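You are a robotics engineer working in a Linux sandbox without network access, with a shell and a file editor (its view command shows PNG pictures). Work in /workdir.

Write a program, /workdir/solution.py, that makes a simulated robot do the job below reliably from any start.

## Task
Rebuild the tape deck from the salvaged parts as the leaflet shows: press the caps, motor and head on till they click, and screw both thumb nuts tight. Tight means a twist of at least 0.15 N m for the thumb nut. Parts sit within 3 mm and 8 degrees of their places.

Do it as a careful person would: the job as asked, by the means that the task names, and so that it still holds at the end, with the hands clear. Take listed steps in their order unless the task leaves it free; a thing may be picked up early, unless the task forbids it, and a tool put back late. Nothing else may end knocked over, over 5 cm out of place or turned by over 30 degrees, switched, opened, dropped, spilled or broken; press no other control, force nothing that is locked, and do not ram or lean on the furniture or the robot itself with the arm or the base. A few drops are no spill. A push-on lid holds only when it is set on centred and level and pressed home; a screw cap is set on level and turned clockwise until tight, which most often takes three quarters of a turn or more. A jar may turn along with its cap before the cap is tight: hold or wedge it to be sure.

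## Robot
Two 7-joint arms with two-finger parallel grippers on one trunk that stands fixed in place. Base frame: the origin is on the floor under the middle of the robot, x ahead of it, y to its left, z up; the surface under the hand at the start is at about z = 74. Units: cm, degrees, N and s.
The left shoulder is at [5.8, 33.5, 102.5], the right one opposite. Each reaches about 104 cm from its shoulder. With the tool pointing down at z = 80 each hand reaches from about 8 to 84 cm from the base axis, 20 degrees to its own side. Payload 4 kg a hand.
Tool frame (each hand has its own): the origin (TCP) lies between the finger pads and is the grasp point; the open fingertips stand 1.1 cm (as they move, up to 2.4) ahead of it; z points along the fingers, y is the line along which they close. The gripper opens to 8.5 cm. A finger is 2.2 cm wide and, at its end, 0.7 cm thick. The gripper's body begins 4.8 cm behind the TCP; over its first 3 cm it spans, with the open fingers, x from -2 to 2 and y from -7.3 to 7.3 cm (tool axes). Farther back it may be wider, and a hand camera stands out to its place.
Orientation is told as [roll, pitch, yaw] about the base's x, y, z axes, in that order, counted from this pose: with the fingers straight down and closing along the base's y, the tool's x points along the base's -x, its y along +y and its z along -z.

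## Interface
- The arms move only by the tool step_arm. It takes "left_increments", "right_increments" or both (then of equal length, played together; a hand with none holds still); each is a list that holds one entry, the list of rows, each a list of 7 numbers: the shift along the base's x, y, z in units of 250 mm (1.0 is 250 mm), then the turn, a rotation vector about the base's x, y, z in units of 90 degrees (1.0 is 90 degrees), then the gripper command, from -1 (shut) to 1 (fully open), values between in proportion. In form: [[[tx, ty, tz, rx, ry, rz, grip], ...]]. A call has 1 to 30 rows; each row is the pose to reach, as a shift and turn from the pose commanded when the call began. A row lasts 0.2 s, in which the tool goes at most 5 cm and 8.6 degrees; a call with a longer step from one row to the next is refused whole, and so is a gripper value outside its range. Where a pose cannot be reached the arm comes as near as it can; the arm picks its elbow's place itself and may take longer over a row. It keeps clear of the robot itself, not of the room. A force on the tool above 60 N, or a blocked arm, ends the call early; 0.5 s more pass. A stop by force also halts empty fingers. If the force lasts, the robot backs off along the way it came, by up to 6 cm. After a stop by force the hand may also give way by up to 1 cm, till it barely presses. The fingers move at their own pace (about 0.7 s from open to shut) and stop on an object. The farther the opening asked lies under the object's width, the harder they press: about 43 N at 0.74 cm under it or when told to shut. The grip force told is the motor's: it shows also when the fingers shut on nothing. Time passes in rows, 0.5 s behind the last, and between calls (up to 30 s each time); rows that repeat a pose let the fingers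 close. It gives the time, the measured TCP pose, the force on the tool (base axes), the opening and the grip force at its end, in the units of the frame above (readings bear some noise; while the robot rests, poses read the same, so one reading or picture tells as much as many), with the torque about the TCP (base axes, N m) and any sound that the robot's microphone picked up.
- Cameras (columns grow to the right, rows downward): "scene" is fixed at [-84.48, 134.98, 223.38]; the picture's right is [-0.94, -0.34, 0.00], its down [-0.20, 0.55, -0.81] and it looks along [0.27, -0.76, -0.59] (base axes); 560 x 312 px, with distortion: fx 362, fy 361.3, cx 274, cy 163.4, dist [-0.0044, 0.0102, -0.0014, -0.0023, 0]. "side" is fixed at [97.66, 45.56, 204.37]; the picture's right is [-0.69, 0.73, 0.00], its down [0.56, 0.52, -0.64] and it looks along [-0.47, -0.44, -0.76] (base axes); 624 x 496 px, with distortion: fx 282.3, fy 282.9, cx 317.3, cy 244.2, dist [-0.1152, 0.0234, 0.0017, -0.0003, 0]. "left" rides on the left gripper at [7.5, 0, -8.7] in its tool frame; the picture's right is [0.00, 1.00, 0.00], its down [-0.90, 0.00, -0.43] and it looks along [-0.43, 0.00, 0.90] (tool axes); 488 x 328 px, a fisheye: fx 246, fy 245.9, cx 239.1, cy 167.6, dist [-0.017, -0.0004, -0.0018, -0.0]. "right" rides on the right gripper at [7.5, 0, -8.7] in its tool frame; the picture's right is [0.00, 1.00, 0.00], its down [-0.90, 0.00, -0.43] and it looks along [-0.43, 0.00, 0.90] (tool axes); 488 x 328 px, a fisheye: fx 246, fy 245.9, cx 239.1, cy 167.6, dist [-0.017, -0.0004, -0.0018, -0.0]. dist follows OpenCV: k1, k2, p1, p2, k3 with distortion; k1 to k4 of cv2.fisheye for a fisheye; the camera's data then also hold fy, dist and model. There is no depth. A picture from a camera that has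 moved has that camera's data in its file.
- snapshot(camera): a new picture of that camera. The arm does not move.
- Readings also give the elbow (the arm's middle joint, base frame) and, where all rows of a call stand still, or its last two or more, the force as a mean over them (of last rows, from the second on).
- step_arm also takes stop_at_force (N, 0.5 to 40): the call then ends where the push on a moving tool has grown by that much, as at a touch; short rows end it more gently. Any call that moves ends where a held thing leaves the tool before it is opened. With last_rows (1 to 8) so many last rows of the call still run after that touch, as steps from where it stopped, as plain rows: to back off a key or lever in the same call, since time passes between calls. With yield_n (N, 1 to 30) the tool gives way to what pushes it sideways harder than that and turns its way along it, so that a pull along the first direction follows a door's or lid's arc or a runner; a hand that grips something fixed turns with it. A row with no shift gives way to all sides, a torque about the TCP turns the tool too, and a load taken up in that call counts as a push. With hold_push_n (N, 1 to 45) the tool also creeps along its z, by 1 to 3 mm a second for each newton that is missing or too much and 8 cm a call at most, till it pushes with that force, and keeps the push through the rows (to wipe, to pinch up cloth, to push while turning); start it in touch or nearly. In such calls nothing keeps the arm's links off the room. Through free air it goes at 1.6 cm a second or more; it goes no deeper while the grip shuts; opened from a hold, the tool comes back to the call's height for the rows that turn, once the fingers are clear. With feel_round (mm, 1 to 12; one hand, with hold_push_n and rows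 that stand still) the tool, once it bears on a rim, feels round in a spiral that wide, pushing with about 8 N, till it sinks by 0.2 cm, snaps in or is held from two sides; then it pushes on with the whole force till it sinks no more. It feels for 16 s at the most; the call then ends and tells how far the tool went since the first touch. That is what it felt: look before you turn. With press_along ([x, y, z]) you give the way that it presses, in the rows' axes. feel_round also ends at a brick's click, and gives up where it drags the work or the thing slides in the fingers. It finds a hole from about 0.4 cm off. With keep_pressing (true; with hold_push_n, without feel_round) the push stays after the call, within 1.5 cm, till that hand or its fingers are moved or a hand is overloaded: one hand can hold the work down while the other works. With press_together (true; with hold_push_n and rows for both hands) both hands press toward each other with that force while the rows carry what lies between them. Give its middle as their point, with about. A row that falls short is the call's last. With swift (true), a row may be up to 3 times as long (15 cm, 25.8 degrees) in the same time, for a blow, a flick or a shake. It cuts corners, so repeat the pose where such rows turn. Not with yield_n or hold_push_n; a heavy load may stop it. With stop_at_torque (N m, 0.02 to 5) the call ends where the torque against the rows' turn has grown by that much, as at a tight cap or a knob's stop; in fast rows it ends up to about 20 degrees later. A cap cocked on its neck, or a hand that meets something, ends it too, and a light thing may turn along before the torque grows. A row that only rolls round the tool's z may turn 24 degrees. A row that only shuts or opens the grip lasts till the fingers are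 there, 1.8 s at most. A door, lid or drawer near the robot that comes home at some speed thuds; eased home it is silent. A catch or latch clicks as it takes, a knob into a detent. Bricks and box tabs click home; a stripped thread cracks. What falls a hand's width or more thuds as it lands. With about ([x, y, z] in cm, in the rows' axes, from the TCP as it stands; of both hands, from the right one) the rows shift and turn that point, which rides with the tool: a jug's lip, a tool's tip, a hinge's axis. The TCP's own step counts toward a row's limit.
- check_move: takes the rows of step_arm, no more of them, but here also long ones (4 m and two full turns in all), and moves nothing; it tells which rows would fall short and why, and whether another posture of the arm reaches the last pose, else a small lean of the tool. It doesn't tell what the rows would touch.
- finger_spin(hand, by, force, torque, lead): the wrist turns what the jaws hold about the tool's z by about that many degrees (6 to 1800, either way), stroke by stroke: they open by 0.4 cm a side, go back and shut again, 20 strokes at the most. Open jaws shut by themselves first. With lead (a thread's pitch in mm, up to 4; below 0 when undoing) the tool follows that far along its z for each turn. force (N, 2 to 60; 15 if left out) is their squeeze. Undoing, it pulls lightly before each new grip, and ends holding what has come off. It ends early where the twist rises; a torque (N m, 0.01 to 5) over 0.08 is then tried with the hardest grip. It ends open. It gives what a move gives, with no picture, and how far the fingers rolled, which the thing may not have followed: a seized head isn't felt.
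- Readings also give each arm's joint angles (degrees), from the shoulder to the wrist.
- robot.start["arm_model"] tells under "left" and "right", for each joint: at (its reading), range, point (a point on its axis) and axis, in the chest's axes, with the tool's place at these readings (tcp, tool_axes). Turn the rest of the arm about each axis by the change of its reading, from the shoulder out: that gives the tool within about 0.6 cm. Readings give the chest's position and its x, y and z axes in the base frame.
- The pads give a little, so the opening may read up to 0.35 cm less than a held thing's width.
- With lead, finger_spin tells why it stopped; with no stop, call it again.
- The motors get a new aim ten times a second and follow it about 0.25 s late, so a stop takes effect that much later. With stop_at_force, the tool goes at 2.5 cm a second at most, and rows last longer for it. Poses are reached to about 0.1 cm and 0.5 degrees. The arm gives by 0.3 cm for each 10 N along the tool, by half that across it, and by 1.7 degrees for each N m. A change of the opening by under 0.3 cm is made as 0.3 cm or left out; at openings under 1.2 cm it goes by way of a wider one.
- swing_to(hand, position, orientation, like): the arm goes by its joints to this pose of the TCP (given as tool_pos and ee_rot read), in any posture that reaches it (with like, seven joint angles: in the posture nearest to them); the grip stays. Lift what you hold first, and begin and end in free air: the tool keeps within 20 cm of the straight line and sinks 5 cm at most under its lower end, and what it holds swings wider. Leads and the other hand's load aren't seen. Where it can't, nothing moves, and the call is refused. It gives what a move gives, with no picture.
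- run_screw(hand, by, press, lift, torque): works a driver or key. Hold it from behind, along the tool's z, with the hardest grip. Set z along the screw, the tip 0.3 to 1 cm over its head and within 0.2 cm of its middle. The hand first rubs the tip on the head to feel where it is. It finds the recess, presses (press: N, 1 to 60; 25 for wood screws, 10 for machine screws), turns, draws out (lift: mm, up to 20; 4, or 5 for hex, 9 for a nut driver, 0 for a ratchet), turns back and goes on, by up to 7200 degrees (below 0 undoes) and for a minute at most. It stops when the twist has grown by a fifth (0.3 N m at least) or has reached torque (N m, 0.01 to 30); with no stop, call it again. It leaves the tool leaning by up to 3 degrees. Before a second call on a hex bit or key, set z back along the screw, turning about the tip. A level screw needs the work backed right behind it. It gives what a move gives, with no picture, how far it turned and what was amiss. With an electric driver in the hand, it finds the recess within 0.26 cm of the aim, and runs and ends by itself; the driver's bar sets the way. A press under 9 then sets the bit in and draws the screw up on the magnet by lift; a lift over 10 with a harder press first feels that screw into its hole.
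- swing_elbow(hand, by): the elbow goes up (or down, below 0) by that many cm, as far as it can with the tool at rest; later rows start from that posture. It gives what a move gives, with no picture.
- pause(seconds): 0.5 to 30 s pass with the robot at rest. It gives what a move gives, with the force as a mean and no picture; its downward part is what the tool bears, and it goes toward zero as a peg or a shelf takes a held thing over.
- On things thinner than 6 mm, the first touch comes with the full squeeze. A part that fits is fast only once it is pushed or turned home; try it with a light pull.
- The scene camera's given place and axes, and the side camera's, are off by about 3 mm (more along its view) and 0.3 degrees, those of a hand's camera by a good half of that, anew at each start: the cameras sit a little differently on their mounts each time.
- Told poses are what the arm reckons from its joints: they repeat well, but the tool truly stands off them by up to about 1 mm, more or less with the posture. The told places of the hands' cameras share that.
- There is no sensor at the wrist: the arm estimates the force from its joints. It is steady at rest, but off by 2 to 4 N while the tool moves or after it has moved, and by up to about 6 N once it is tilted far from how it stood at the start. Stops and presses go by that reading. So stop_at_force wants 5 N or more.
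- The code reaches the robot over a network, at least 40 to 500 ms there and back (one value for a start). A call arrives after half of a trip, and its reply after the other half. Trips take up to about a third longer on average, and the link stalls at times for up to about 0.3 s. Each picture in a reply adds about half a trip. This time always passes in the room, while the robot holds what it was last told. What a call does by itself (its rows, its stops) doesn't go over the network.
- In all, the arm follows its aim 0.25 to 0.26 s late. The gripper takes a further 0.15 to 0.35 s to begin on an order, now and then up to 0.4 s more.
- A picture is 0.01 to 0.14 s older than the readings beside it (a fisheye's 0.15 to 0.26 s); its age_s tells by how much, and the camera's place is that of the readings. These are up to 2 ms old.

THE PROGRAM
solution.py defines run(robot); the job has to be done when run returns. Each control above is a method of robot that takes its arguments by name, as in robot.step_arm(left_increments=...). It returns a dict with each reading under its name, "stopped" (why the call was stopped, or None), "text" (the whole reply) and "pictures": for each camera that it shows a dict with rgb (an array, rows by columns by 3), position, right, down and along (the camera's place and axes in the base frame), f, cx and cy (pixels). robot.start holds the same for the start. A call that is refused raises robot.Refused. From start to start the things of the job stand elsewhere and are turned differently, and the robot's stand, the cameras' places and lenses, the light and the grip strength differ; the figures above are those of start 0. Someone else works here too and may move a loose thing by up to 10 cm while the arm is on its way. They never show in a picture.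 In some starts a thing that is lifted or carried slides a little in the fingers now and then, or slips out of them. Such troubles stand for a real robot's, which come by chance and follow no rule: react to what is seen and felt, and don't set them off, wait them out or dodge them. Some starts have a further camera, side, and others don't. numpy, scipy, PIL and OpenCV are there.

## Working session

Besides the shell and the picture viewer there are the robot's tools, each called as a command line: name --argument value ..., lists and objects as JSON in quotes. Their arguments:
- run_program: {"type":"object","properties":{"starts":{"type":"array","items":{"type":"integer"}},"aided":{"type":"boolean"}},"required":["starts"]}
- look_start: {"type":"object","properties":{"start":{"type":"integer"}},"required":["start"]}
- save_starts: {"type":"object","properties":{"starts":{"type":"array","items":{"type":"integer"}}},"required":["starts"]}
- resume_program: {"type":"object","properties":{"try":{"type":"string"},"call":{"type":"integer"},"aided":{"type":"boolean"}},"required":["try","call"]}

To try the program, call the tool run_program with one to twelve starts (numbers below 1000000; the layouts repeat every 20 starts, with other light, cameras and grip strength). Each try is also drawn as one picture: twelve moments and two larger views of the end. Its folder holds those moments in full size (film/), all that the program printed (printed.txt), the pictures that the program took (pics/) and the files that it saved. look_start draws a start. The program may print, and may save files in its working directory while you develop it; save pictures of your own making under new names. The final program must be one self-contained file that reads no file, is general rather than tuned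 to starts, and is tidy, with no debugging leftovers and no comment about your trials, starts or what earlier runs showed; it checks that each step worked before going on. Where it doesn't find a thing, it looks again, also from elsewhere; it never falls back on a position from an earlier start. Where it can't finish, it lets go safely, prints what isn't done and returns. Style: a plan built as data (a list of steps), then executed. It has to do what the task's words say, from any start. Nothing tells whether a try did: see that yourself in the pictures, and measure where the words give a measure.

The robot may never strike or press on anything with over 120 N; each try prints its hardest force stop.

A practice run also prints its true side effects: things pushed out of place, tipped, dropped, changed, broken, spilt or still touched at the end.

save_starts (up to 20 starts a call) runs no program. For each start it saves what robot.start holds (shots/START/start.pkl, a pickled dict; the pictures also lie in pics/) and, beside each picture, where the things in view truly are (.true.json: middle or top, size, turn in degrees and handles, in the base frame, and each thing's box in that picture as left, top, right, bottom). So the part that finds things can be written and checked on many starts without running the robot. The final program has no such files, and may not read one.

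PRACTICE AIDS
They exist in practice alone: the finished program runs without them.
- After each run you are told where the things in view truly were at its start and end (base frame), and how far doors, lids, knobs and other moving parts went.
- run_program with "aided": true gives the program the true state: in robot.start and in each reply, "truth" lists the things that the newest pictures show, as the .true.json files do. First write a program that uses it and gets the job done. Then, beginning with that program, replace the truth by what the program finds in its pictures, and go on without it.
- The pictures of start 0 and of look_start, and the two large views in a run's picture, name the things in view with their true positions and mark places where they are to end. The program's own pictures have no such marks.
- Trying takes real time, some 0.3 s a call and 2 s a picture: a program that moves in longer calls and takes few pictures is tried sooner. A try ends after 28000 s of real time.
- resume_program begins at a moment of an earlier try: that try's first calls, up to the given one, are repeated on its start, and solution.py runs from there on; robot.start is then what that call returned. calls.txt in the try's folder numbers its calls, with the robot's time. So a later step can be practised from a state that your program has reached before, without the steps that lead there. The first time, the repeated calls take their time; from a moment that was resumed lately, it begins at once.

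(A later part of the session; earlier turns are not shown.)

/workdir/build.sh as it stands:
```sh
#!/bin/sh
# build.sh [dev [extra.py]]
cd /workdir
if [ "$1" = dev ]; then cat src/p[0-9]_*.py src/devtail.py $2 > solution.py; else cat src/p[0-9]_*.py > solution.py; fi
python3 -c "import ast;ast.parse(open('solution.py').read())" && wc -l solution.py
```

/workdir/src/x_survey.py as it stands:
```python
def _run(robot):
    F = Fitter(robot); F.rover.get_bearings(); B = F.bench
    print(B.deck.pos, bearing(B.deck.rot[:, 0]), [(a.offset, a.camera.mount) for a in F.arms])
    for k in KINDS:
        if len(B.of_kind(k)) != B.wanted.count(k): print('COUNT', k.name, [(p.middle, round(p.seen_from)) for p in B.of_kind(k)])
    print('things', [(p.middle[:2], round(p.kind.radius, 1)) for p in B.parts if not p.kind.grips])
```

View /workdir/start0/pics/000_side.png

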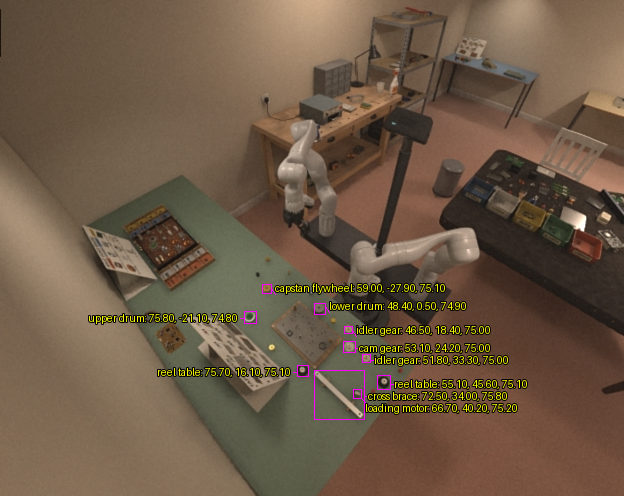

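```bash
cd /workdir && ls runs/015_start0 runs/013_start1 shots/0; cat runs/015_start0/trace.txt | cut -c1-220; cat runs/015_start0/printed.txt | head -50
```

```text
runs/013_start1:
calls.txt
film
film.png
pics
printed.txt
rec.pkl
solution.py

runs/015_start0:
calls.txt
film
film.png
pics
printed.txt
rec.pkl
solution.py
trace.txt

shots/0:
pics
start.pkl
73 plan idler gear at [46.47 18.62 74.99] lean 0: left final pick (90, 0) held [0.   0.   3.17] open 3.1 put (90, 0) [58.12  6.93 79.75] cruise 83.9 0.1s
78 plan idler gear at [46.57 18.45 74.99] lean 0: left final pick (90, 0) held [0.   0.   3.17] open 3.1 put (90, 0) [58.12  6.93 79.75] cruise 83.9 0.1s
86   held [-0.06 -0.01  3.15] gripped [-0.03  0.02  0.  ] carried [ 0.01 -0.01  0.  ] marks [0. 0. 0.] w 1.56
91 idler gear l seat d=[-0.02 -0.02 -0.01] F=[ 0.5 -2.  -2.7] 
98 idler gear l touch d=[ 0.06 -0.02 -0.02] F=[-1.2 -1.4 -1. ] 
99 plan idler gear at [51.76 33.51 74.99] lean 0: left final pick (90, 0) held [0.   0.   3.17] open 3.1 put (90, 0) [58.12  3.33 79.75] cruise 85.4 0.1s
104 plan idler gear at [51.78 33.33 74.99] lean 0: left final pick (90, 0) held [0.   0.   3.17] open 3.1 put (90, 0) [58.12  3.33 79.75] cruise 85.4 0.1s
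112   held [-0.03  0.01  3.18] gripped [-0.01  0.01  0.  ] carried [-0.   -0.01  0.  ] marks [-0.    0.03  0.  ] w 1.6
114 idler gear l seat d=[-0.02 -0.07 -0.02] F=[-2.5 -1.4 -1.1] 
119 idler gear l touch d=[-0.02 -0.03 -0.01] F=[ 0.1 -2.3 -2. ] 
120 plan reel table at [75.79 16.36 75.09] lean 0: left stage pick (105, 15) held [-0.39  0.    3.6 ] open 3.7 put (105, 15) [61.97 28.17 77.57] cruise 81.1 1.2s
125 plan reel table at [75.79 16.2  75.09] lean 0: left stage pick (105, 15) held [-0.39  0.    3.6 ] open 3.7 put (105, 15) [61.97 28.17 77.57] cruise 81.1 1.2s
136 plan reel table at [62.21 27.59 75.09] lean 0: left final pick (105, 0) held [0.   0.   3.45] open 3.7 put (105, 0) [58.12 11.33 80.03] cruise 88.7 0.1s
141 plan reel table at [62.19 27.62 75.09] lean 0: left final pick (105, 0) held [0.   0.   3.45] open 3.7 put (105, 0) [58.12 11.33 80.03] cruise 88.7 0.1s
150   held [-0.   -0.06  3.47] gripped [0.06 0.   0.  ] carried [ 0.03 -0.05  0.  ] marks [0.02 0.   0.  ] w 2.04
155 reel table l seat d=[-0.01 -0.01 -0.02] F=[ 0.1 -0.5  0.1] 
162 reel table l touch d=[ 0.02  0.   -0.  ] F=[-1.2 -2.  -0.7] 
163 plan reel table at [55.14 45.73 75.09] lean 0: left final pick (105, 0) held [0.   0.   3.45] open 3.7 put (105, 0) [58.12 -1.07 80.03] cruise 88.7 0.1s
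168 plan reel table at [55.1  45.65 75.09] lean 0: left final pick (105, 0) held [0.   0.   3.45] open 3.7 put (105, 0) [58.12 -1.07 80.03] cruise 88.7 0.1s
176   held [-0.03 -0.05  3.43] gripped [ 0.01 -0.01  0.  ] carried [ 0.05 -0.02  0.  ] marks [0.01 0.04 0.  ] w 2.21
181 reel table l seat d=[ 0.01 -0.05  0.02] F=[ 0.4 -1.3 -0.2] 
188 reel table l touch d=[ 0.04  0.05 -0.02] F=[ 0.4 -2.8 -1.8] 
189 plan reel cap at [61.29 44.64 74.64] lean 0: left final pick (105, 0) held [0.   0.   2.67] open 3.1 put (105, 0) [58.12 11.33 81.5 ] cruise 87.9 0.1s
194 plan reel cap at [61.3  44.61 74.64] lean 0: left final pick (105, 0) held [0.   0.   2.67] open 3.1 put (105, 0) [58.12 11.33 81.5 ] cruise 87.9 0.1s
202   held [-0.02 -0.02  2.65] gripped [-0.04 -0.05  0.  ] carried [ 0.01 -0.05  0.  ] marks [-0.03  0.03  0.  ] w 1.56
207 reel cap l seat d=[ 0.03 -0.05  0.14] F=[-1.  -2.6 -1. ] 
213 reel cap l touch d=[ 0.06 -0.04  0.13] F=[ 0.1 -1.8 -0.2] 
214 reel cap l press20 d=[ 0.1  -0.03 -0.04] F=[-7.5  2.2 20.2] snap
216 plan reel cap at [45.87 48.39 74.64] lean 0: left final pick (105, 0) held [0.   0.   2.67] open 3.1 put (105, 0) [58.12 -1.07 81.5 ] cruise 84.4 0.4s
221 plan reel cap at [45.91 48.27 74.64] lean 0: left final pick (105, 0) held [0.   0.   2.67] open 3.1 put (105, 0) [58.12 -1.07 81.5 ] cruise 84.4 0.4s
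229   held [-0.08 -0.01  2.62] gripped [-0.04 -0.06  0.  ] carried [ 0.03 -0.09 -0.  ] marks [-0.03  0.02  0.  ] w 1.53
234 reel cap l seat d=[ 0.03 -0.07  0.13] F=[-0.6 -0.5  0.8] 
239 reel cap l touch d=[-0.01  0.    0.14] F=[-0.1 -2.2 -0.3] 
240 reel cap l press20 d=[ 0.04 -0.01 -0.04] F=[-6.6  1.9 19.7] snap
242 plan motor at [66.79 40.45 75.24] lean 90: left stage pick (-60, -30) held [-1.54  0.    2.77] open 4.0 put (-100, 60) [64.33 36.02 76.7 ] cruise 78.9 0.4s
247 plan motor at [66.69 40.35 75.24] lean 90: left stage pick (-67, -35) held [-1.45 -0.    2.9 ] open 4.0 put (-87, 55) [64.69 36.09 76.84] cruise 80.3 0.5s
258 plan motor at [64.75 37.7  75.79] lean 0: left final pick (-88, 0) held [0.   0.   3.38] open 4.0 put (-60, 0) [62.12 15.73 79.97] cruise 82.7 0.1s
264 plan motor at [64.54 37.77 75.79] lean 0: left final pick (-90, 0) held [0.   0.   3.38] open 4.0 put (-60, 0) [62.12 15.73 79.97] cruise 82.7 0.1s
272   held [-0.12  0.02  3.43] gripped [-0.08  0.06  0.  ] carried [-0. -0. -0.] marks [ 0.06 -0.03  0.  ] w 2.48
277 motor l seat d=[-0.01 -0.07  0.77] F=[ 0.  -0.4 -2.7] 
279 motor l seat2 d=[-0.13 -0.17  0.1 ] F=[-0.6 -1.9 -0.3] 
284 motor l touch d=[-0.02  0.05  0.14] F=[ 0.1 -1.7  1.1] 
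285 motor l press20 d=[ 0.16 -0.02  0.1 ] F=[-2.6  0.1 19.6] 
286 motor l press32 d=[ 0.15 -0.01 -0.  ] F=[-10.    2.7  32.5] snap
288 plan cam gear at [53.09 24.31 75.04] lean 0: left final pick (-60, 0) held [0.   0.   3.56] open 3.2 put (-60, 0) [67.52 14.63 80.15] cruise 87.9 0.1s
293 plan cam gear at [53.13 24.28 75.04] lean 0: left final pick (-60, 0) held [0.   0.   3.56] open 3.2 put (-60, 0) [67.52 14.63 80.15] cruise 87.9 0.1s
301   held [ 0.01 -0.04  3.58] gripped [-0.08  0.17  0.  ] carried [ 0.08  0.02 -0.  ] marks [-0.   -0.02  0.  ] w 1.63
306 cam gear l seat d=[-0.04 -0.02 -0.02] F=[ 0.  -2.3 -1.5] 
311 cam gear l touch d=[-0.04  0.02 -0.04] F=[-0.4 -2.3 -2.5] 
312 plan flywheel at [ 59.08 -27.77  75.09] lean 0: right final pick (45, 0) held [0.   0.   2.38] open 6.3 put (60, 0) [67.62 -4.87 78.96] cruise 84.0 0.1s
320 plan flywheel at [ 59.03 -27.76  75.09] lean 0: right final pick (45, 0) held [0.   0.   2.38] open 6.3 put (60, 0) [67.62 -4.87 78.96] cruise 84.0 0.1s
328   held [ 0.05 -0.02  2.45] gripped [-0.08 -0.02 -0.  ] carried [-0.05 -0.08  0.  ] marks [0.03 0.01 0.  ] w 4.62
333 flywheel r seat d=[ 0.04 -0.04 -0.01] F=[0.2 0.2 0.8] 
338 flywheel r touch d=[0.06 0.02 0.01] F=[0.2 1.5 1.7] 
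339 plan audio head at [44.65 -8.55 74.79] lean 90: NONE 0.8s
340 plan audio head at [44.65 -8.55 74.79] lean 90: NONE 0.8s
340 plan audio head at [44.65 -8.55 74.79] lean 90: NONE 0.8s
340 plan audio head at [44.65 -8.55 74.79] lean 90: NONE 0.8s
340 plan audio head at [44.65 -8.55 74.79] lean 90: NONE 0.8s
340 plan audio head at [44.65 -8.55 74.79] lean 90: NONE 0.8s
340 plan audio head at [44.65 -8.55 74.79] lean 90: NONE 0.8s
340 plan audio head at [44.65 -8.55 74.79] lean 90: NONE 0.8s
340 plan audio head at [44.65 -8.55 74.79] lean 90: NONE 0.8s
340 plan audio head at [44.65 -8.55 74.79] lean 90: NONE 0.8s
   # 278 step_arm stopped in row 3 (left hand): it sank and bears again, or is held from two sides; the commanded pose is now the measured one ['the left tool went since the first touch: [-0.17, -0.08, -0.66]']
audio head: no hand can take it
audio head: no hand can take it
audio head: no hand can take it
audio head: no hand can take it
audio head: no hand can take it
audio head: no hand can take it
audio head: no hand can take it
audio head: no hand can take it
audio head: no hand can take it
audio head: no hand can take it
Not done: audio head, pinch roller, guide roller, guide roller, lower drum, upper drum, drum cap, cross brace, thumb nut, thumb nut
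calls 344 pics 52 cpu 31 real 394
```

```bash
cd /workdir && ./build.sh dev src/x_survey.py
```

```text
1626 solution.py
```

run_program --starts '[5,8,9,10,11,12,14,17,19]' --aided true

```text
start 5: the program ran to its end; ended at 184 s after 76 calls; force stops 0; side effects: none; picture: runs/016_start5/film.png
truly, at the start (base frame, cm): reel table middle [38.8, 28.2, 75.1], turned 128.0 degrees; idler gear middle [63.9, 33.6, 75.0], turned -131.0 degrees; guide roller middle [33.1, 15.7, 75.2], turned -125.0 degrees; reel table middle [45.2, 46.5, 75.1], turned 14.0 degrees; idler gear middle [52.4, 35.0, 75.0], turned -2.0 degrees; guide roller middle [28.5, -5.5, 75.2], turned -82.0 degrees; cam gear middle [48.9, 27.2, 75.0], turned 75.0 degrees; capstan flywheel middle [57.1, -15.9, 75.1], turned -33.0 degrees; pinch roller middle [32.3, -40.6, 75.0], turned 25.0 degrees; lower drum middle [30.9, 1.7, 74.9], turned 173.0 degrees; upper drum middle [38.8, -34.3, 74.8], turned -85.0 degrees; cross brace middle [57.5, 34.0, 75.8], turned -90.0 degrees; loading motor middle [62.8, 19.9, 75.2], turned -6.0 degrees; audio head middle [45.2, -30.2, 74.8], turned -41.0 degrees; drum cap middle [61.9, 0.6, 74.7], turned 28.0 degrees; reel cap middle [30.1, 11.5, 74.6], turned -26.0 degrees
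truly, at the end (base frame, cm): reel table middle [38.8, 28.2, 75.1], turned 128.0 degrees; idler gear middle [63.9, 33.6, 75.0], turned -131.0 degrees; guide roller middle [33.1, 15.7, 75.2], turned -125.0 degrees; reel table middle [45.2, 46.5, 75.1], turned 14.0 degrees; idler gear middle [52.4, 35.0, 75.0], turned -2.0 degrees; guide roller middle [28.5, -5.5, 75.2], turned -82.0 degrees; cam gear middle [48.9, 27.2, 75.0], turned 75.0 degrees; capstan flywheel middle [57.1, -15.9, 75.1], turned -33.0 degrees; pinch roller middle [32.3, -40.6, 75.0], turned 25.0 degrees; lower drum middle [30.9, 1.7, 74.9], turned 173.0 degrees; upper drum middle [38.8, -34.3, 74.8], turned -85.0 degrees; cross brace middle [57.5, 34.0, 75.8], turned -90.0 degrees; loading motor middle [62.8, 19.9, 75.2], turned -6.0 degrees; audio head middle [45.2, -30.2, 74.8], turned -41.0 degrees; drum cap middle [61.9, 0.6, 74.7], turned 28.0 degrees; reel cap middle [30.1, 11.5, 74.6], turned -26.0 degrees
[47.15  5.1  76.64] 0.14348695246543217 [(array([-0.03, -0.08,  0.03]), array([-0.04,  0.08, -0.22, -0.  ,  0.13, -0.06])), (array([ 0.03,  0.08, -0.03]), array([ 0.05,  0.07, -0.05, -0.22,  0.28, -0.1 ]))]
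COUNT motor [(array([62.83, 20.19, 75.29]), 46), (array([ 71.13, -16.98,  75.29]), 143)]
things [(array([86.55, 24.66]), np.float64(0.7)), (array([68.96, 23.91]), np.float64(0.5))]
calls 76 pics 20 cpu 13 real 112

start 8: the program ran to its end; ended at 166 s after 76 calls; force stops 0; side effects: none; picture: runs/016_start8/film.png
truly, at the start (base frame, cm): reel table middle [37.9, -5.6, 75.1], turned 36.0 degrees; idler gear middle [42.9, 14.0, 75.0], turned -90.0 degrees; guide roller middle [44.2, -7.5, 75.2], turned 65.0 degrees; reel table middle [50.5, 28.8, 75.1], turned 103.0 degrees; idler gear middle [72.7, 10.9, 75.0], turned 125.0 degrees; guide roller middle [49.2, -42.4, 75.2], turned 28.0 degrees; cam gear middle [60.4, 33.0, 75.0], turned 12.0 degrees; capstan flywheel middle [37.8, -32.0, 75.1], turned 157.0 degrees; pinch roller middle [65.2, -30.5, 75.0], turned 9.0 degrees; lower drum middle [42.2, -14.9, 74.9], turned 133.0 degrees; upper drum middle [60.1, -55.3, 74.8], turned 0.0 degrees; cross brace middle [67.5, 24.0, 75.8], turned -90.0 degrees; loading motor middle [43.2, 20.3, 75.2], turned -55.0 degrees; audio head middle [42.1, -25.1, 74.8], turned -89.0 degrees; drum cap middle [50.8, -30.4, 74.7], turned 108.0 degrees; reel cap middle [63.2, 20.7, 74.6], turned -53.0 degrees
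truly, at the end (base frame, cm): reel table middle [37.9, -5.6, 75.1], turned 36.0 degrees; idler gear middle [42.9, 14.0, 75.0], turned -90.0 degrees; guide roller middle [44.2, -7.5, 75.2], turned 65.0 degrees; reel table middle [50.5, 28.8, 75.1], turned 103.0 degrees; idler gear middle [72.7, 10.9, 75.0], turned 125.0 degrees; guide roller middle [49.2, -42.4, 75.2], turned 28.0 degrees; cam gear middle [60.4, 33.0, 75.0], turned 12.0 degrees; capstan flywheel middle [37.8, -32.0, 75.1], turned 157.0 degrees; pinch roller middle [65.2, -30.5, 75.0], turned 9.0 degrees; lower drum middle [42.2, -14.9, 74.9], turned 133.0 degrees; upper drum middle [60.1, -55.3, 74.8], turned 0.0 degrees; cross brace middle [67.5, 24.0, 75.8], turned -90.0 degrees; loading motor middle [43.2, 20.3, 75.2], turned -55.0 degrees; audio head middle [42.1, -25.1, 74.8], turned -89.0 degrees; drum cap middle [50.8, -30.4, 74.7], turned 108.0 degrees; reel cap middle [63.2, 20.7, 74.6], turned -53.0 degrees
[57.09 -4.96 76.6 ] 0.05465636419013163 [(array([ 0.01, -0.08,  0.01]), array([-0.01,  0.07, -0.41, -0.09,  0.1 ,  0.14])), (array([-0.01,  0.08, -0.01]), array([ 0.09,  0.09,  0.17, -0.21,  0.19, -0.07]))]
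things [(array([76.84, 10.26]), np.float64(0.5)), (array([ 80.57, -30.68]), np.float64(0.7))]
calls 76 pics 20 cpu 13 real 111

start 9: the program ran to its end; ended at 189 s after 76 calls; force stops 0; side effects: none; picture: runs/016_start9/film.png
truly, at the start (base frame, cm): reel table middle [45.2, 37.9, 75.1], turned 65.0 degrees; idler gear middle [32.2, -7.9, 75.0], turned -32.0 degrees; guide roller middle [49.1, -21.9, 75.2], turned -119.0 degrees; reel table middle [33.3, 7.1, 75.1], turned -90.0 degrees; idler gear middle [44.0, 19.1, 75.0], turned 91.0 degrees; guide roller middle [58.6, -34.9, 75.2], turned 161.0 degrees; cam gear middle [37.5, 21.1, 75.0], turned -125.0 degrees; capstan flywheel middle [42.8, -38.8, 75.1], turned 101.0 degrees; pinch roller middle [58.6, -28.8, 75.0], turned 8.0 degrees; lower drum middle [38.1, -24.3, 74.9], turned -108.0 degrees; upper drum middle [66.5, -10.1, 74.8], turned -90.0 degrees; cross brace middle [62.5, 29.0, 75.8], turned -90.0 degrees; loading motor middle [36.1, -0.4, 75.2], turned -107.0 degrees; audio head middle [53.9, -18.9, 74.8], turned 120.0 degrees; drum cap middle [73.0, -33.6, 74.7], turned 136.0 degrees; reel cap middle [43.8, 24.2, 74.6], turned 41.0 degrees
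truly, at the end (base frame, cm): reel table middle [45.2, 37.9, 75.1], turned 65.0 degrees; idler gear middle [32.2, -7.9, 75.0], turned -32.0 degrees; guide roller middle [49.1, -21.9, 75.2], turned -119.0 degrees; reel table middle [33.3, 7.1, 75.1], turned -90.0 degrees; idler gear middle [44.0, 19.1, 75.0], turned 91.0 degrees; guide roller middle [58.6, -34.9, 75.2], turned 161.0 degrees; cam gear middle [37.5, 21.1, 75.0], turned -125.0 degrees; capstan flywheel middle [42.8, -38.8, 75.1], turned 101.0 degrees; pinch roller middle [58.6, -28.8, 75.0], turned 8.0 degrees; lower drum middle [38.1, -24.3, 74.9], turned -108.0 degrees; upper drum middle [66.5, -10.1, 74.8], turned -90.0 degrees; cross brace middle [62.5, 29.0, 75.8], turned -90.0 degrees; loading motor middle [36.1, -0.4, 75.2], turned -107.0 degrees; audio head middle [53.9, -18.9, 74.8], turned 120.0 degrees; drum cap middle [73.0, -33.6, 74.7], turned 136.0 degrees; thumb nut middle [67.2, -2.3, 74.7], turned -127.0 degrees
[52.11  0.02 76.57] 0.04788198917286196 [(array([-0.06, -0.1 ,  0.03]), array([-0.05,  0.16, -0.09, -0.13,  0.28, -0.16])), (array([ 0.06,  0.1 , -0.03]), array([-0.01, -0.01, -0.17, -0.09,  0.17,  0.02]))]
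things [(array([72.23, 12.17]), np.float64(0.9)), (array([74.28, 13.19]), np.float64(0.7)), (array([ 71.54, -29.11]), np.float64(0.6))]
calls 76 pics 20 cpu 13 real 116

start 10: the program ran to its end; ended at 158 s after 73 calls; force stops 0; side effects: none; picture: runs/016_start10/film.png
truly, at the start (base frame, cm): reel table middle [40.8, 7.2, 75.1], turned 121.0 degrees; idler gear middle [48.5, 2.0, 75.0], turned 122.0 degrees; guide roller middle [50.3, 16.4, 75.2], turned -29.0 degrees; reel table middle [45.8, 23.3, 75.1], turned 141.0 degrees; idler gear middle [84.5, 31.7, 75.0], turned 56.0 degrees; guide roller middle [47.1, -24.8, 75.2], turned 13.0 degrees; cam gear middle [44.4, 41.8, 75.0], turned 82.0 degrees; capstan flywheel middle [46.6, -11.2, 75.1], turned 66.0 degrees; pinch roller middle [57.0, -46.6, 75.0], turned 2.0 degrees; lower drum middle [73.8, -16.2, 74.9], turned -164.0 degrees; upper drum middle [66.5, -28.5, 74.8], turned -94.0 degrees; cross brace middle [72.5, 34.0, 75.8], turned -90.0 degrees; loading motor middle [60.6, 38.1, 75.2], turned -27.0 degrees; audio head middle [76.5, -30.8, 74.8], turned 31.0 degrees; drum cap middle [45.9, -3.3, 74.7], turned -13.0 degrees; reel cap middle [55.5, 41.0, 74.6], turned -43.0 degrees
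truly, at the end (base frame, cm): reel table middle [40.8, 7.2, 75.1], turned 121.0 degrees; idler gear middle [48.5, 2.0, 75.0], turned 122.0 degrees; guide roller middle [50.3, 16.4, 75.2], turned -29.0 degrees; reel table middle [45.8, 23.3, 75.1], turned 141.0 degrees; idler gear middle [84.5, 31.7, 75.0], turned 56.0 degrees; guide roller middle [47.1, -24.8, 75.2], turned 13.0 degrees; cam gear middle [44.4, 41.8, 75.0], turned 82.0 degrees; capstan flywheel middle [46.6, -11.2, 75.1], turned 66.0 degrees; pinch roller middle [57.0, -46.6, 75.0], turned 2.0 degrees; lower drum middle [73.8, -16.2, 74.9], turned -164.0 degrees; upper drum middle [66.5, -28.5, 74.8], turned -94.0 degrees; cross brace middle [72.5, 34.0, 75.8], turned -90.0 degrees; loading motor middle [60.6, 38.1, 75.2], turned -27.0 degrees; audio head middle [76.5, -30.8, 74.8], turned 31.0 degrees; drum cap middle [45.9, -3.3, 74.7], turned -13.0 degrees; thumb nut middle [56.6, -29.7, 74.7], turned -159.0 degrees
[62.07  5.13 76.65] 0.10764363141393843 [(array([ 0.04,  0.1 , -0.1 ]), array([ 0.1 , -0.11,  0.16, -0.01,  0.08,  0.1 ])), (array([-0.04, -0.1 ,  0.1 ]), array([-0.08, -0.01, -0.25,  0.13, -0.1 ,  0.06]))]
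COUNT motor [(array([60.83, 38.22, 75.3 ]), 39), (array([ 84.  , -26.11,  75.3 ]), 180)]
things [(array([79.94, 14.26]), np.float64(0.6)), (array([83.82, 15.77]), np.float64(0.7))]
calls 73 pics 19 cpu 12 real 107

start 11: the program ran to its end; ended at 165 s after 76 calls; force stops 0; side effects: none; picture: runs/016_start11/film.png
truly, at the start (base frame, cm): reel table middle [59.9, 26.8, 75.1], turned -78.0 degrees; idler gear middle [50.7, 30.3, 75.0], turned 1.0 degrees; guide roller middle [52.4, -32.7, 75.2], turned 38.0 degrees; reel table middle [40.7, 27.0, 75.1], turned 99.0 degrees; idler gear middle [39.4, 36.7, 75.0], turned -19.0 degrees; guide roller middle [68.7, -1.2, 75.2], turned 23.0 degrees; cam gear middle [45.6, 41.6, 75.0], turned 178.0 degrees; capstan flywheel middle [66.1, -17.8, 75.1], turned 31.0 degrees; pinch roller middle [57.7, -29.3, 75.0], turned 107.0 degrees; lower drum middle [56.5, -17.1, 74.9], turned 161.0 degrees; upper drum middle [39.8, -38.3, 74.8], turned -168.0 degrees; cross brace middle [67.5, 34.0, 75.8], turned -90.0 degrees; loading motor middle [68.7, 15.2, 75.2], turned 68.0 degrees; audio head middle [71.6, -25.4, 74.8], turned 104.0 degrees; drum cap middle [64.3, -24.7, 74.7], turned 42.0 degrees; reel cap middle [74.7, 30.8, 74.6], turned -129.0 degrees
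truly, at the end (base frame, cm): reel table middle [59.9, 26.8, 75.1], turned -78.0 degrees; idler gear middle [50.7, 30.3, 75.0], turned 1.0 degrees; guide roller middle [52.4, -32.7, 75.2], turned 38.0 degrees; reel table middle [40.7, 27.0, 75.1], turned 99.0 degrees; idler gear middle [39.4, 36.7, 75.0], turned -19.0 degrees; guide roller middle [68.7, -1.2, 75.2], turned 23.0 degrees; cam gear middle [45.6, 41.6, 75.0], turned 178.0 degrees; capstan flywheel middle [66.1, -17.8, 75.1], turned 31.0 degrees; pinch roller middle [57.7, -29.3, 75.0], turned 107.0 degrees; lower drum middle [56.5, -17.1, 74.9], turned 161.0 degrees; upper drum middle [39.8, -38.3, 74.8], turned -168.0 degrees; cross brace middle [67.5, 34.0, 75.8], turned -90.0 degrees; loading motor middle [68.7, 15.2, 75.2], turned 68.0 degrees; audio head middle [71.6, -25.4, 74.8], turned 104.0 degrees; drum cap middle [64.3, -24.7, 74.7], turned 42.0 degrees; reel cap middle [74.7, 30.8, 74.6], turned -129.0 degrees
[57.16  5.13 76.62] 0.03694465538737996 [(array([ 0.01, -0.07, -0.02]), array([ 0.24, -0.07,  0.04,  0.13,  0.06, -0.09])), (array([-0.01,  0.07,  0.02]), array([-0.1 ,  0.09,  0.01, -0.11,  0.26,  0.02]))]
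things [(array([73.36, 21.76]), np.float64(0.8)), (array([ 79.11, -18.86]), np.float64(0.8))]
calls 76 pics 20 cpu 13 real 117

start 12: the program ran to its end; ended at 182 s after 73 calls; force stops 0; side effects: none; picture: runs/016_start12/film.png
truly, at the start (base frame, cm): reel table middle [45.1, 28.5, 75.1], turned -22.0 degrees; idler gear middle [44.8, 4.8, 75.0], turned 180.0 degrees; guide roller middle [47.4, 12.2, 75.2], turned 31.0 degrees; reel table middle [53.5, 30.6, 75.1], turned -82.0 degrees; idler gear middle [52.9, 43.4, 75.0], turned 74.0 degrees; guide roller middle [53.9, -16.3, 75.2], turned 17.0 degrees; cam gear middle [44.5, 19.9, 75.0], turned 83.0 degrees; capstan flywheel middle [77.0, -37.2, 75.1], turned -48.0 degrees; pinch roller middle [44.4, -34.9, 75.0], turned -27.0 degrees; lower drum middle [55.6, -22.4, 74.9], turned -13.0 degrees; upper drum middle [64.6, -17.4, 74.8], turned 106.0 degrees; cross brace middle [72.5, 34.0, 75.8], turned -90.0 degrees; loading motor middle [76.6, 2.1, 75.2], turned -76.0 degrees; audio head middle [43.2, -8.6, 74.8], turned 20.0 degrees; drum cap middle [54.9, -39.7, 74.7], turned 10.0 degrees; reel cap middle [65.9, 27.9, 74.6], turned -152.0 degrees
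truly, at the end (base frame, cm): reel table middle [45.1, 28.5, 75.1], turned -22.0 degrees; idler gear middle [44.8, 4.8, 75.0], turned 180.0 degrees; guide roller middle [47.4, 12.2, 75.2], turned 31.0 degrees; reel table middle [53.5, 30.6, 75.1], turned -82.0 degrees; idler gear middle [52.9, 43.4, 75.0], turned 74.0 degrees; guide roller middle [53.9, -16.3, 75.2], turned 17.0 degrees; cam gear middle [44.5, 19.9, 75.0], turned 83.0 degrees; capstan flywheel middle [77.0, -37.2, 75.1], turned -48.0 degrees; pinch roller middle [44.4, -34.9, 75.0], turned -27.0 degrees; lower drum middle [55.6, -22.4, 74.9], turned -13.0 degrees; upper drum middle [64.6, -17.4, 74.8], turned 106.0 degrees; cross brace middle [72.5, 34.0, 75.8], turned -90.0 degrees; loading motor middle [76.6, 2.1, 75.2], turned -76.0 degrees; audio head middle [43.2, -8.6, 74.8], turned 20.0 degrees; drum cap middle [54.9, -39.7, 74.7], turned 10.0 degrees; thumb nut middle [49.1, -4.3, 74.7], turned -115.0 degrees
[61.96  5.14 76.59] -0.01687033464187318 [(array([0.09, 0.1 , 0.01]), array([ 0.12, -0.06, -0.38, -0.02,  0.  , -0.19])), (array([-0.09, -0.1 , -0.01]), array([ 0.03,  0.  , -0.01, -0.08,  0.13,  0.13]))]
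COUNT motor [(array([76.57,  2.26, 75.24]), 46), (array([ 88.19, -17.15,  75.24]), 186)]
things [(array([98.5 , 25.95]), np.float64(0.6)), (array([81.12, 23.2 ]), np.float64(0.5))]
calls 73 pics 19 cpu 12 real 123

start 14: the program ran to its end; ended at 173 s after 76 calls; force stops 0; side effects: none; picture: runs/016_start14/film.png
truly, at the start (base frame, cm): reel table middle [40.0, 4.7, 75.1], turned 133.0 degrees; idler gear middle [70.1, 6.6, 75.0], turned -17.0 degrees; guide roller middle [39.2, 11.7, 75.2], turned 90.0 degrees; reel table middle [50.1, 33.1, 75.1], turned -15.0 degrees; idler gear middle [49.9, 43.4, 75.0], turned -99.0 degrees; guide roller middle [44.4, -11.2, 75.2], turned 172.0 degrees; cam gear middle [43.3, 24.6, 75.0], turned -88.0 degrees; capstan flywheel middle [47.4, -36.0, 75.1], turned 69.0 degrees; pinch roller middle [47.6, -28.6, 75.0], turned 92.0 degrees; lower drum middle [66.7, -35.6, 74.9], turned -20.0 degrees; upper drum middle [47.0, -19.7, 74.8], turned -26.0 degrees; cross brace middle [67.5, 34.0, 75.8], turned -90.0 degrees; loading motor middle [58.5, 36.8, 75.2], turned 172.0 degrees; audio head middle [35.5, -11.3, 74.8], turned -174.0 degrees; drum cap middle [54.4, -43.0, 74.7], turned 62.0 degrees; reel cap middle [72.6, 23.8, 74.6], turned 137.0 degrees
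truly, at the end (base frame, cm): reel table middle [40.0, 4.7, 75.1], turned 133.0 degrees; idler gear middle [70.1, 6.6, 75.0], turned -17.0 degrees; guide roller middle [39.2, 11.7, 75.2], turned 90.0 degrees; reel table middle [50.1, 33.1, 75.1], turned -15.0 degrees; idler gear middle [49.9, 43.4, 75.0], turned -99.0 degrees; guide roller middle [44.4, -11.2, 75.2], turned 172.0 degrees; cam gear middle [43.3, 24.6, 75.0], turned -88.0 degrees; capstan flywheel middle [47.4, -36.0, 75.1], turned 69.0 degrees; pinch roller middle [47.6, -28.6, 75.0], turned 92.0 degrees; lower drum middle [66.7, -35.6, 74.9], turned -20.0 degrees; upper drum middle [47.0, -19.7, 74.8], turned -26.0 degrees; cross brace middle [67.5, 34.0, 75.8], turned -90.0 degrees; loading motor middle [58.5, 36.8, 75.2], turned 172.0 degrees; audio head middle [35.5, -11.3, 74.8], turned -174.0 degrees; drum cap middle [54.4, -43.0, 74.7], turned 62.0 degrees; thumb nut middle [56.1, -31.9, 74.7], turned 115.0 degrees
[56.99  5.12 76.57] 0.05789008856910406 [(array([ 0.05, -0.03, -0.04]), array([ 0.07,  0.  , -0.1 , -0.27,  0.07, -0.12])), (array([-0.05,  0.03,  0.04]), array([ 0.16,  0.02, -0.21, -0.12, -0.01,  0.07]))]
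things [(array([94.19, 25.46]), np.float64(0.6)), (array([76.39, 21.82]), np.float64(0.5)), (array([79.71, 23.98]), np.float64(0.6))]
calls 76 pics 20 cpu 12 real 108

start 17: the program ran to its end; ended at 166 s after 76 calls; force stops 0; side effects: none; picture: runs/016_start17/film.png
truly, at the start (base frame, cm): reel table middle [47.6, 30.9, 75.1], turned -93.0 degrees; idler gear middle [47.5, 19.4, 75.0], turned 172.0 degrees; guide roller middle [37.4, -24.1, 75.2], turned -129.0 degrees; reel table middle [37.0, 13.1, 75.1], turned 125.0 degrees; idler gear middle [55.6, 33.3, 75.0], turned -152.0 degrees; guide roller middle [57.8, -43.9, 75.2], turned -21.0 degrees; cam gear middle [53.8, 21.5, 75.0], turned -3.0 degrees; capstan flywheel middle [36.9, -16.6, 75.1], turned -180.0 degrees; pinch roller middle [43.9, -38.8, 75.0], turned 69.0 degrees; lower drum middle [64.8, -24.6, 74.9], turned 8.0 degrees; upper drum middle [37.5, -32.3, 74.8], turned 65.0 degrees; cross brace middle [62.5, 24.0, 75.8], turned -90.0 degrees; loading motor middle [66.5, 3.8, 75.2], turned -93.0 degrees; audio head middle [48.5, -25.8, 74.8], turned -126.0 degrees; drum cap middle [33.2, -45.6, 74.7], turned -56.0 degrees; reel cap middle [37.9, -1.3, 74.6], turned -34.0 degrees
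truly, at the end (base frame, cm): reel table middle [47.6, 30.9, 75.1], turned -93.0 degrees; idler gear middle [47.5, 19.4, 75.0], turned 172.0 degrees; guide roller middle [37.4, -24.1, 75.2], turned -129.0 degrees; reel table middle [37.0, 13.1, 75.1], turned 125.0 degrees; idler gear middle [55.6, 33.3, 75.0], turned -152.0 degrees; guide roller middle [57.8, -43.9, 75.2], turned -21.0 degrees; cam gear middle [53.8, 21.5, 75.0], turned -3.0 degrees; capstan flywheel middle [36.9, -16.6, 75.1], turned -180.0 degrees; pinch roller middle [43.9, -38.8, 75.0], turned 69.0 degrees; lower drum middle [64.8, -24.6, 74.9], turned 8.0 degrees; upper drum middle [37.5, -32.3, 74.8], turned 65.0 degrees; cross brace middle [62.5, 24.0, 75.8], turned -90.0 degrees; loading motor middle [66.5, 3.8, 75.2], turned -93.0 degrees; audio head middle [48.5, -25.8, 74.8], turned -126.0 degrees; drum cap middle [33.2, -45.6, 74.7], turned -56.0 degrees; reel cap middle [37.9, -1.3, 74.6], turned -34.0 degrees
[52.07 -4.93 76.63] 0.06532192028838525 [(array([-0.05, -0.05, -0.01]), array([ 0.14, -0.02,  0.1 ,  0.04,  0.04, -0.2 ])), (array([0.05, 0.05, 0.01]), array([-0.02, -0.04,  0.31,  0.05,  0.03,  0.19]))]
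COUNT motor [(array([ 77.71, -27.34,  75.28]), 155), (array([66.36,  3.75, 75.28]), 41), (array([73.  , 12.73, 75.28]), 100)]
things [(array([55.51, 23.06]), np.float64(0.5)), (array([75.25, 14.24]), np.float64(0.7))]
calls 76 pics 20 cpu 14 real 121

start 19: the program ran to its end; ended at 161 s after 76 calls; force stops 0; side effects: none; picture: runs/016_start19/film.png
truly, at the start (base frame, cm): reel table middle [34.9, 4.2, 75.1], turned 45.0 degrees; idler gear middle [49.7, 27.7, 75.0], turned -158.0 degrees; guide roller middle [51.7, -28.5, 75.2], turned -178.0 degrees; reel table middle [37.5, 32.6, 75.1], turned 108.0 degrees; idler gear middle [55.8, 31.7, 75.0], turned -160.0 degrees; guide roller middle [42.4, -52.5, 75.2], turned -17.0 degrees; cam gear middle [50.4, 20.4, 75.0], turned 81.0 degrees; capstan flywheel middle [40.9, -27.6, 75.1], turned 57.0 degrees; pinch roller middle [58.9, -22.1, 75.0], turned 153.0 degrees; lower drum middle [39.2, -41.3, 74.9], turned 51.0 degrees; upper drum middle [33.6, -14.6, 74.8], turned -95.0 degrees; cross brace middle [62.5, 24.0, 75.8], turned -90.0 degrees; loading motor middle [34.9, -5.4, 75.2], turned -145.0 degrees; audio head middle [69.7, -29.8, 74.8], turned 173.0 degrees; drum cap middle [51.3, -23.6, 74.7], turned -145.0 degrees; reel cap middle [54.5, 13.6, 74.6], turned 123.0 degrees
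truly, at the end (base frame, cm): reel table middle [34.9, 4.2, 75.1], turned 45.0 degrees; idler gear middle [49.7, 27.7, 75.0], turned -158.0 degrees; guide roller middle [51.7, -28.5, 75.2], turned -178.0 degrees; reel table middle [37.5, 32.6, 75.1], turned 108.0 degrees; idler gear middle [55.8, 31.7, 75.0], turned -160.0 degrees; guide roller middle [42.4, -52.5, 75.2], turned -17.0 degrees; cam gear middle [50.4, 20.4, 75.0], turned 81.0 degrees; capstan flywheel middle [40.9, -27.6, 75.1], turned 57.0 degrees; pinch roller middle [58.9, -22.1, 75.0], turned 153.0 degrees; lower drum middle [39.2, -41.3, 74.9], turned 51.0 degrees; upper drum middle [33.6, -14.6, 74.8], turned -95.0 degrees; cross brace middle [62.5, 24.0, 75.8], turned -90.0 degrees; loading motor middle [34.9, -5.4, 75.2], turned -145.0 degrees; audio head middle [69.7, -29.8, 74.8], turned 173.0 degrees; drum cap middle [51.3, -23.6, 74.7], turned -145.0 degrees; thumb nut middle [64.8, -50.9, 74.7], turned -127.0 degrees
[52.   -5.09 76.61] 0.03885412164010585 [(array([-0.11,  0.05,  0.02]), array([-0.23, -0.22, -0.36,  0.17, -0.06, -0.18])), (array([ 0.11, -0.05, -0.02]), array([-0.13, -0.07, -0.01, -0.19,  0.11,  0.05]))]
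things [(array([68.87, 15.37]), np.float64(0.7)), (array([70.67, 16.74]), np.float64(0.6)), (array([ 74.45, -24.82]), np.float64(0.7)), (array([ 76.34, -25.34]), np.float64(0.5)), (array([75.28, 21.88]), np.float64(0.8))]
calls 76 pics 20 cpu 15 real 124
```

```bash
cd /workdir && cat tmp/leaf.py; ls runs/005_start16/ runs/005_start16/pics | head -60; cat tmp/sheet.py; cat tmp/hov.py
```

```text
from cam import *
import glob
fs=sorted(glob.glob('../runs/005_start16/pics/*_right.png'))[1:]
BL=np.array([76.3,14.2,74.4]);BR=np.array([69.7,-27.1,74.4])
u=(BR-BL)/np.linalg.norm(BR-BL); back=np.cross([0,0,1],u)
v=back*np.sin(np.radians(28))+np.array([0,0,np.cos(np.radians(28))])
out={}
i=0
for j,vv in enumerate([23.5,14.5,6]):
    us=[4.5,12.5,21,29.5,37.5]
    for k in (range(5) if j%2==0 else range(4,-1,-1)):
        c=load(fs[i][:-4]); i+=1
        X,Y=np.meshgrid(np.linspace(-5.2,5.2,640),np.linspace(4.2,-6.2,640))
        P=BL+u*(us[k]+X)[...,None]+v*(vv+Y)[...,None]
        m=project(c,P).astype(np.float32)
        im=cv2.remap(c['rgb'][:,:,::-1],m[...,0],m[...,1],cv2.INTER_LANCZOS4)
        out[j,k]=np.clip(im*1.45,0,255).astype(np.uint8)
L=[out[j,k] for j in range(3) for k in range(5)]+[out[0,0]*0]*3
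for n in range(3):
    q=L[6*n:6*n+6]; cv2.imwrite(f'v{n}.png',np.vstack([np.hstack(q[:3]),np.hstack(q[3:])]))
runs/005_start16/:
calls.txt
film
film.png
pics
printed.txt
solution.py

runs/005_start16/pics:
000_left.json
000_left.png
000_right.json
000_right.png
000_scene.json
000_scene.png
000_side.json
000_side.png
006_right.json
006_right.png
009_right.json
009_right.png
013_right.json
013_right.png
016_right.json
016_right.png
020_right.json
020_right.png
023_right.json
023_right.png
027_right.json
027_right.png
030_right.json
030_right.png
034_right.json
034_right.png
037_right.json
037_right.png
041_right.json
041_right.png
044_right.json
044_right.png
048_right.json
048_right.png
051_right.json
051_right.png
055_right.json
055_right.png
import sys,glob,cv2,numpy as np
def sheet(fs,out,cols=4,s=1,gain=1.4,crop=None):
    ims=[]
    for f in fs:
        im=cv2.imread(f)
        if crop: im=im[crop[1]:crop[3],crop[0]:crop[2]]
        im=cv2.resize(cv2.rotate(im,cv2.ROTATE_180),None,fx=s,fy=s,interpolation=cv2.INTER_CUBIC); im=np.clip(im*gain,0,255).astype(np.uint8)
        cv2.putText(im,f.split('/')[-1][:-4],(3,im.shape[0]-5),0,.5,(255,255,255),1); ims.append(im)
    while len(ims)%cols: ims.append(ims[0]*0)
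    cv2.imwrite('/workdir/tmp/'+out+'.png',np.vstack([np.hstack(ims[i:i+cols]) for i in range(0,len(ims),cols)]))
from dev import *
import sys
for run in sys.argv[1:]:
  r=Rec(run); ims=[]
  print(r.deck.pos,r.R['cams'])
  for N in r.R['notes']:
    if N['tag']!='seat': continue
    st=PLAN[N['step']]; ns=[k for k in r.views if k<=N['n']]; v=r.views[max(ns)]; v0=r.views[sorted(ns)[-2]]; held=Pose(*N['held'])
    m=find_marks(v,r.deck); off=[]
    for p,u in m:
        q=r.deck(p); J=np.array([v.pixels(q+.1*X)-v.pixels(q),v.pixels(q+.1*Y)-v.pixels(q)]).T*10; off.append(np.linalg.solve(J,u-v.pixels(q)))
    off=np.array(off); res=[]
    for w in (v0,v):
        P=w.tool@held; z=np.zeros(3); Q=refine(w,st.kind,P,[(.04*w.tool.rot[:,0],z),(.04*w.tool.rot[:,1],z)]); res.append(w.tool.inverse()(Q.pos)-held.pos)
        ims.append(overlay(w,placed(st.kind.solids,Q),Q(UP),3,150))
    print(f"{st.kind.name:12s}{N['arm'][0]} yaw {wrap(bearing(v.tool.rot[:,1])-90):4.0f} marks {len(m):2d}",np.median(off,0) if len(m) else None,off.std(0) if len(m) else None,'inhand',res[0][:2],res[1][:2],'d',N['tool'][0]-N['goal'][0])
grid(ims,10)
```

```bash
cd /workdir/tmp && python3 leaf.py && python3 -c "
import cv2
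a=cv2.imread('v1.png'); print(a.shape)"
```

```text
(1280, 1920, 3)
```

View /workdir/tmp/v1.png

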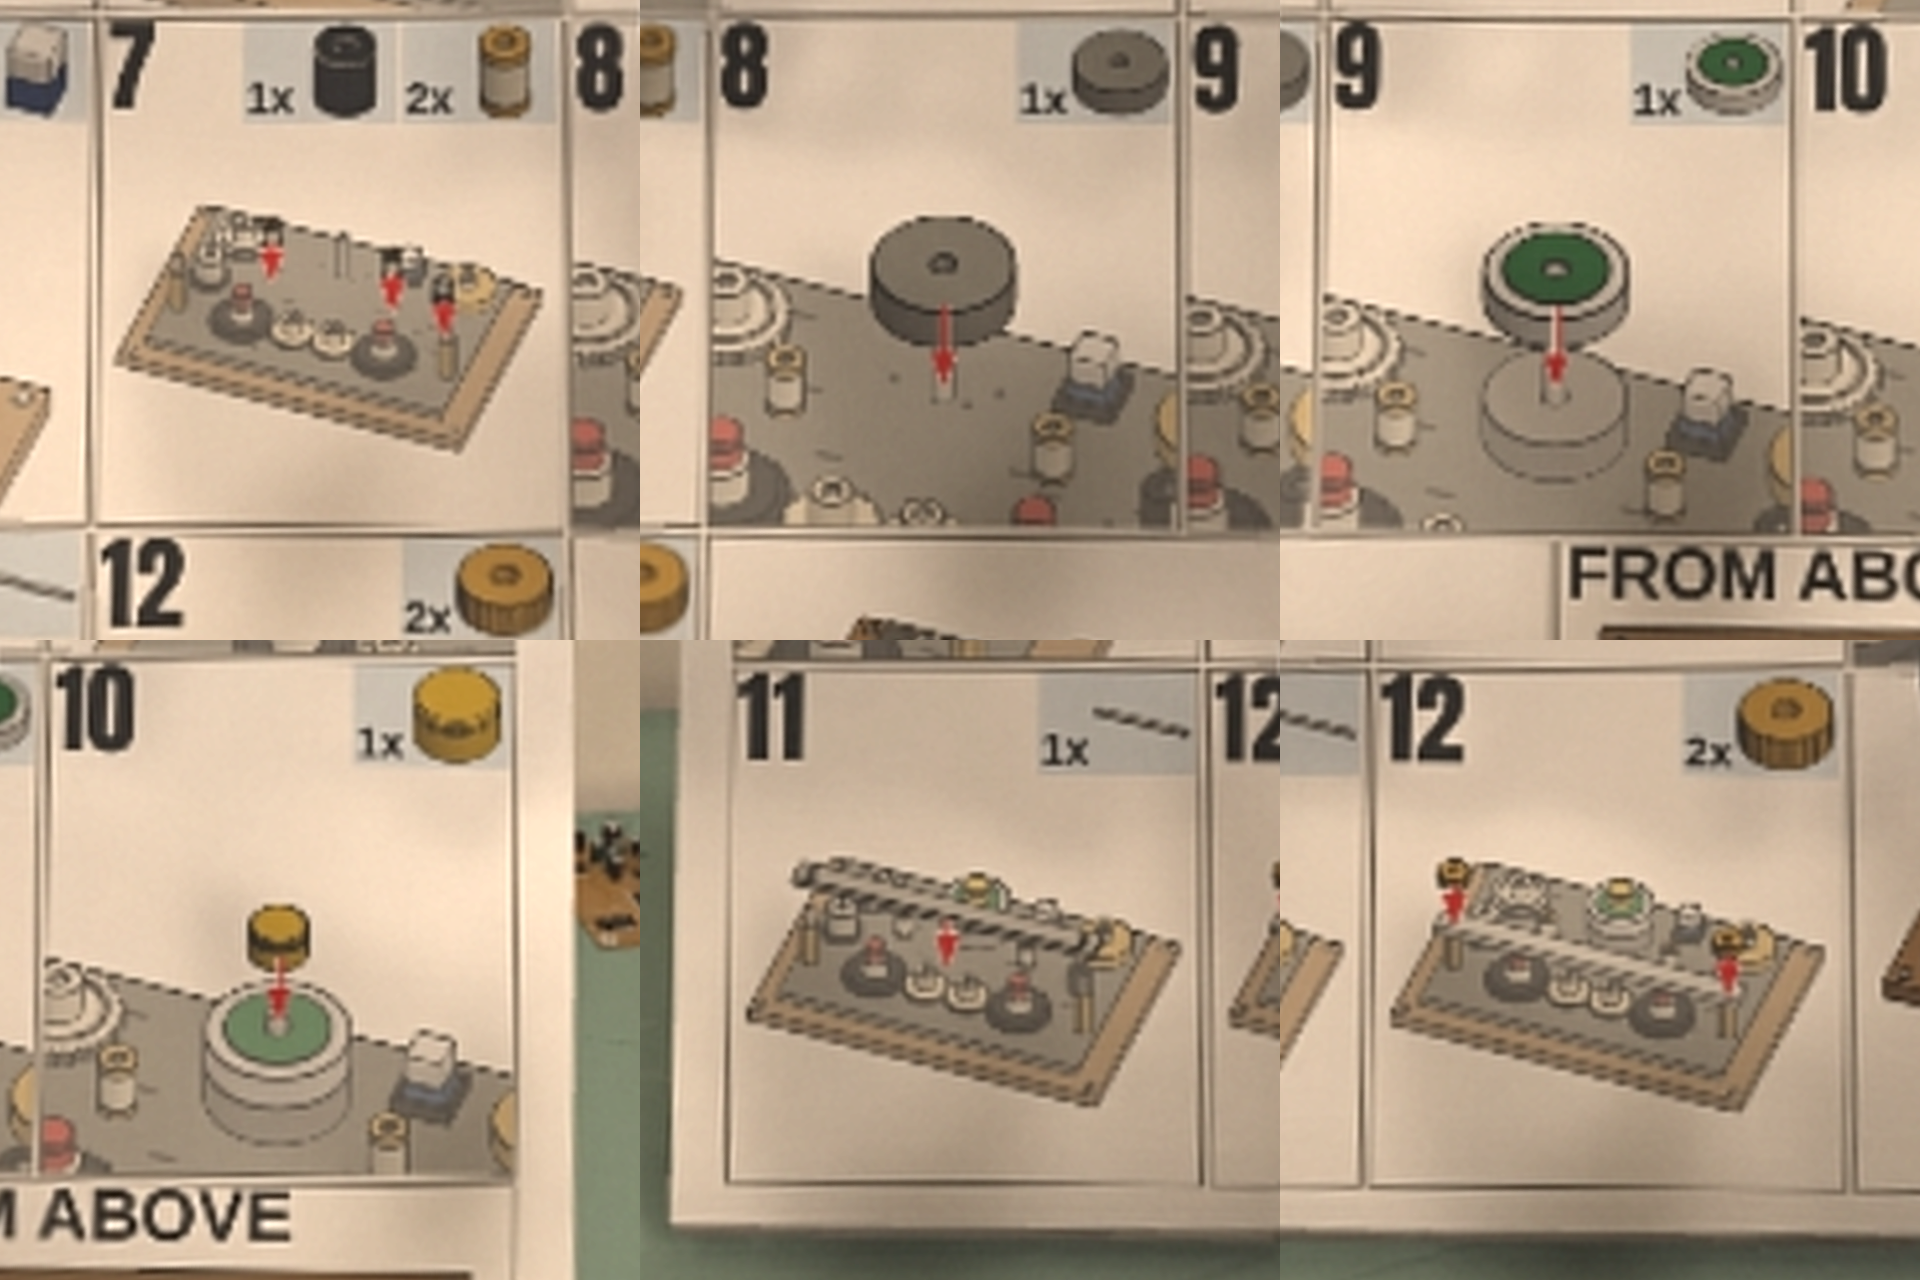

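```bash
cd /workdir/tmp && python3 -c "
import cv2,numpy as np
a=cv2.imread('v0.png'); b=cv2.imread('v2.png')
cv2.imwrite('v0.png',np.hstack([a[640:,1280:],b[:640,640:]]))"
```

```text
(no output)
```

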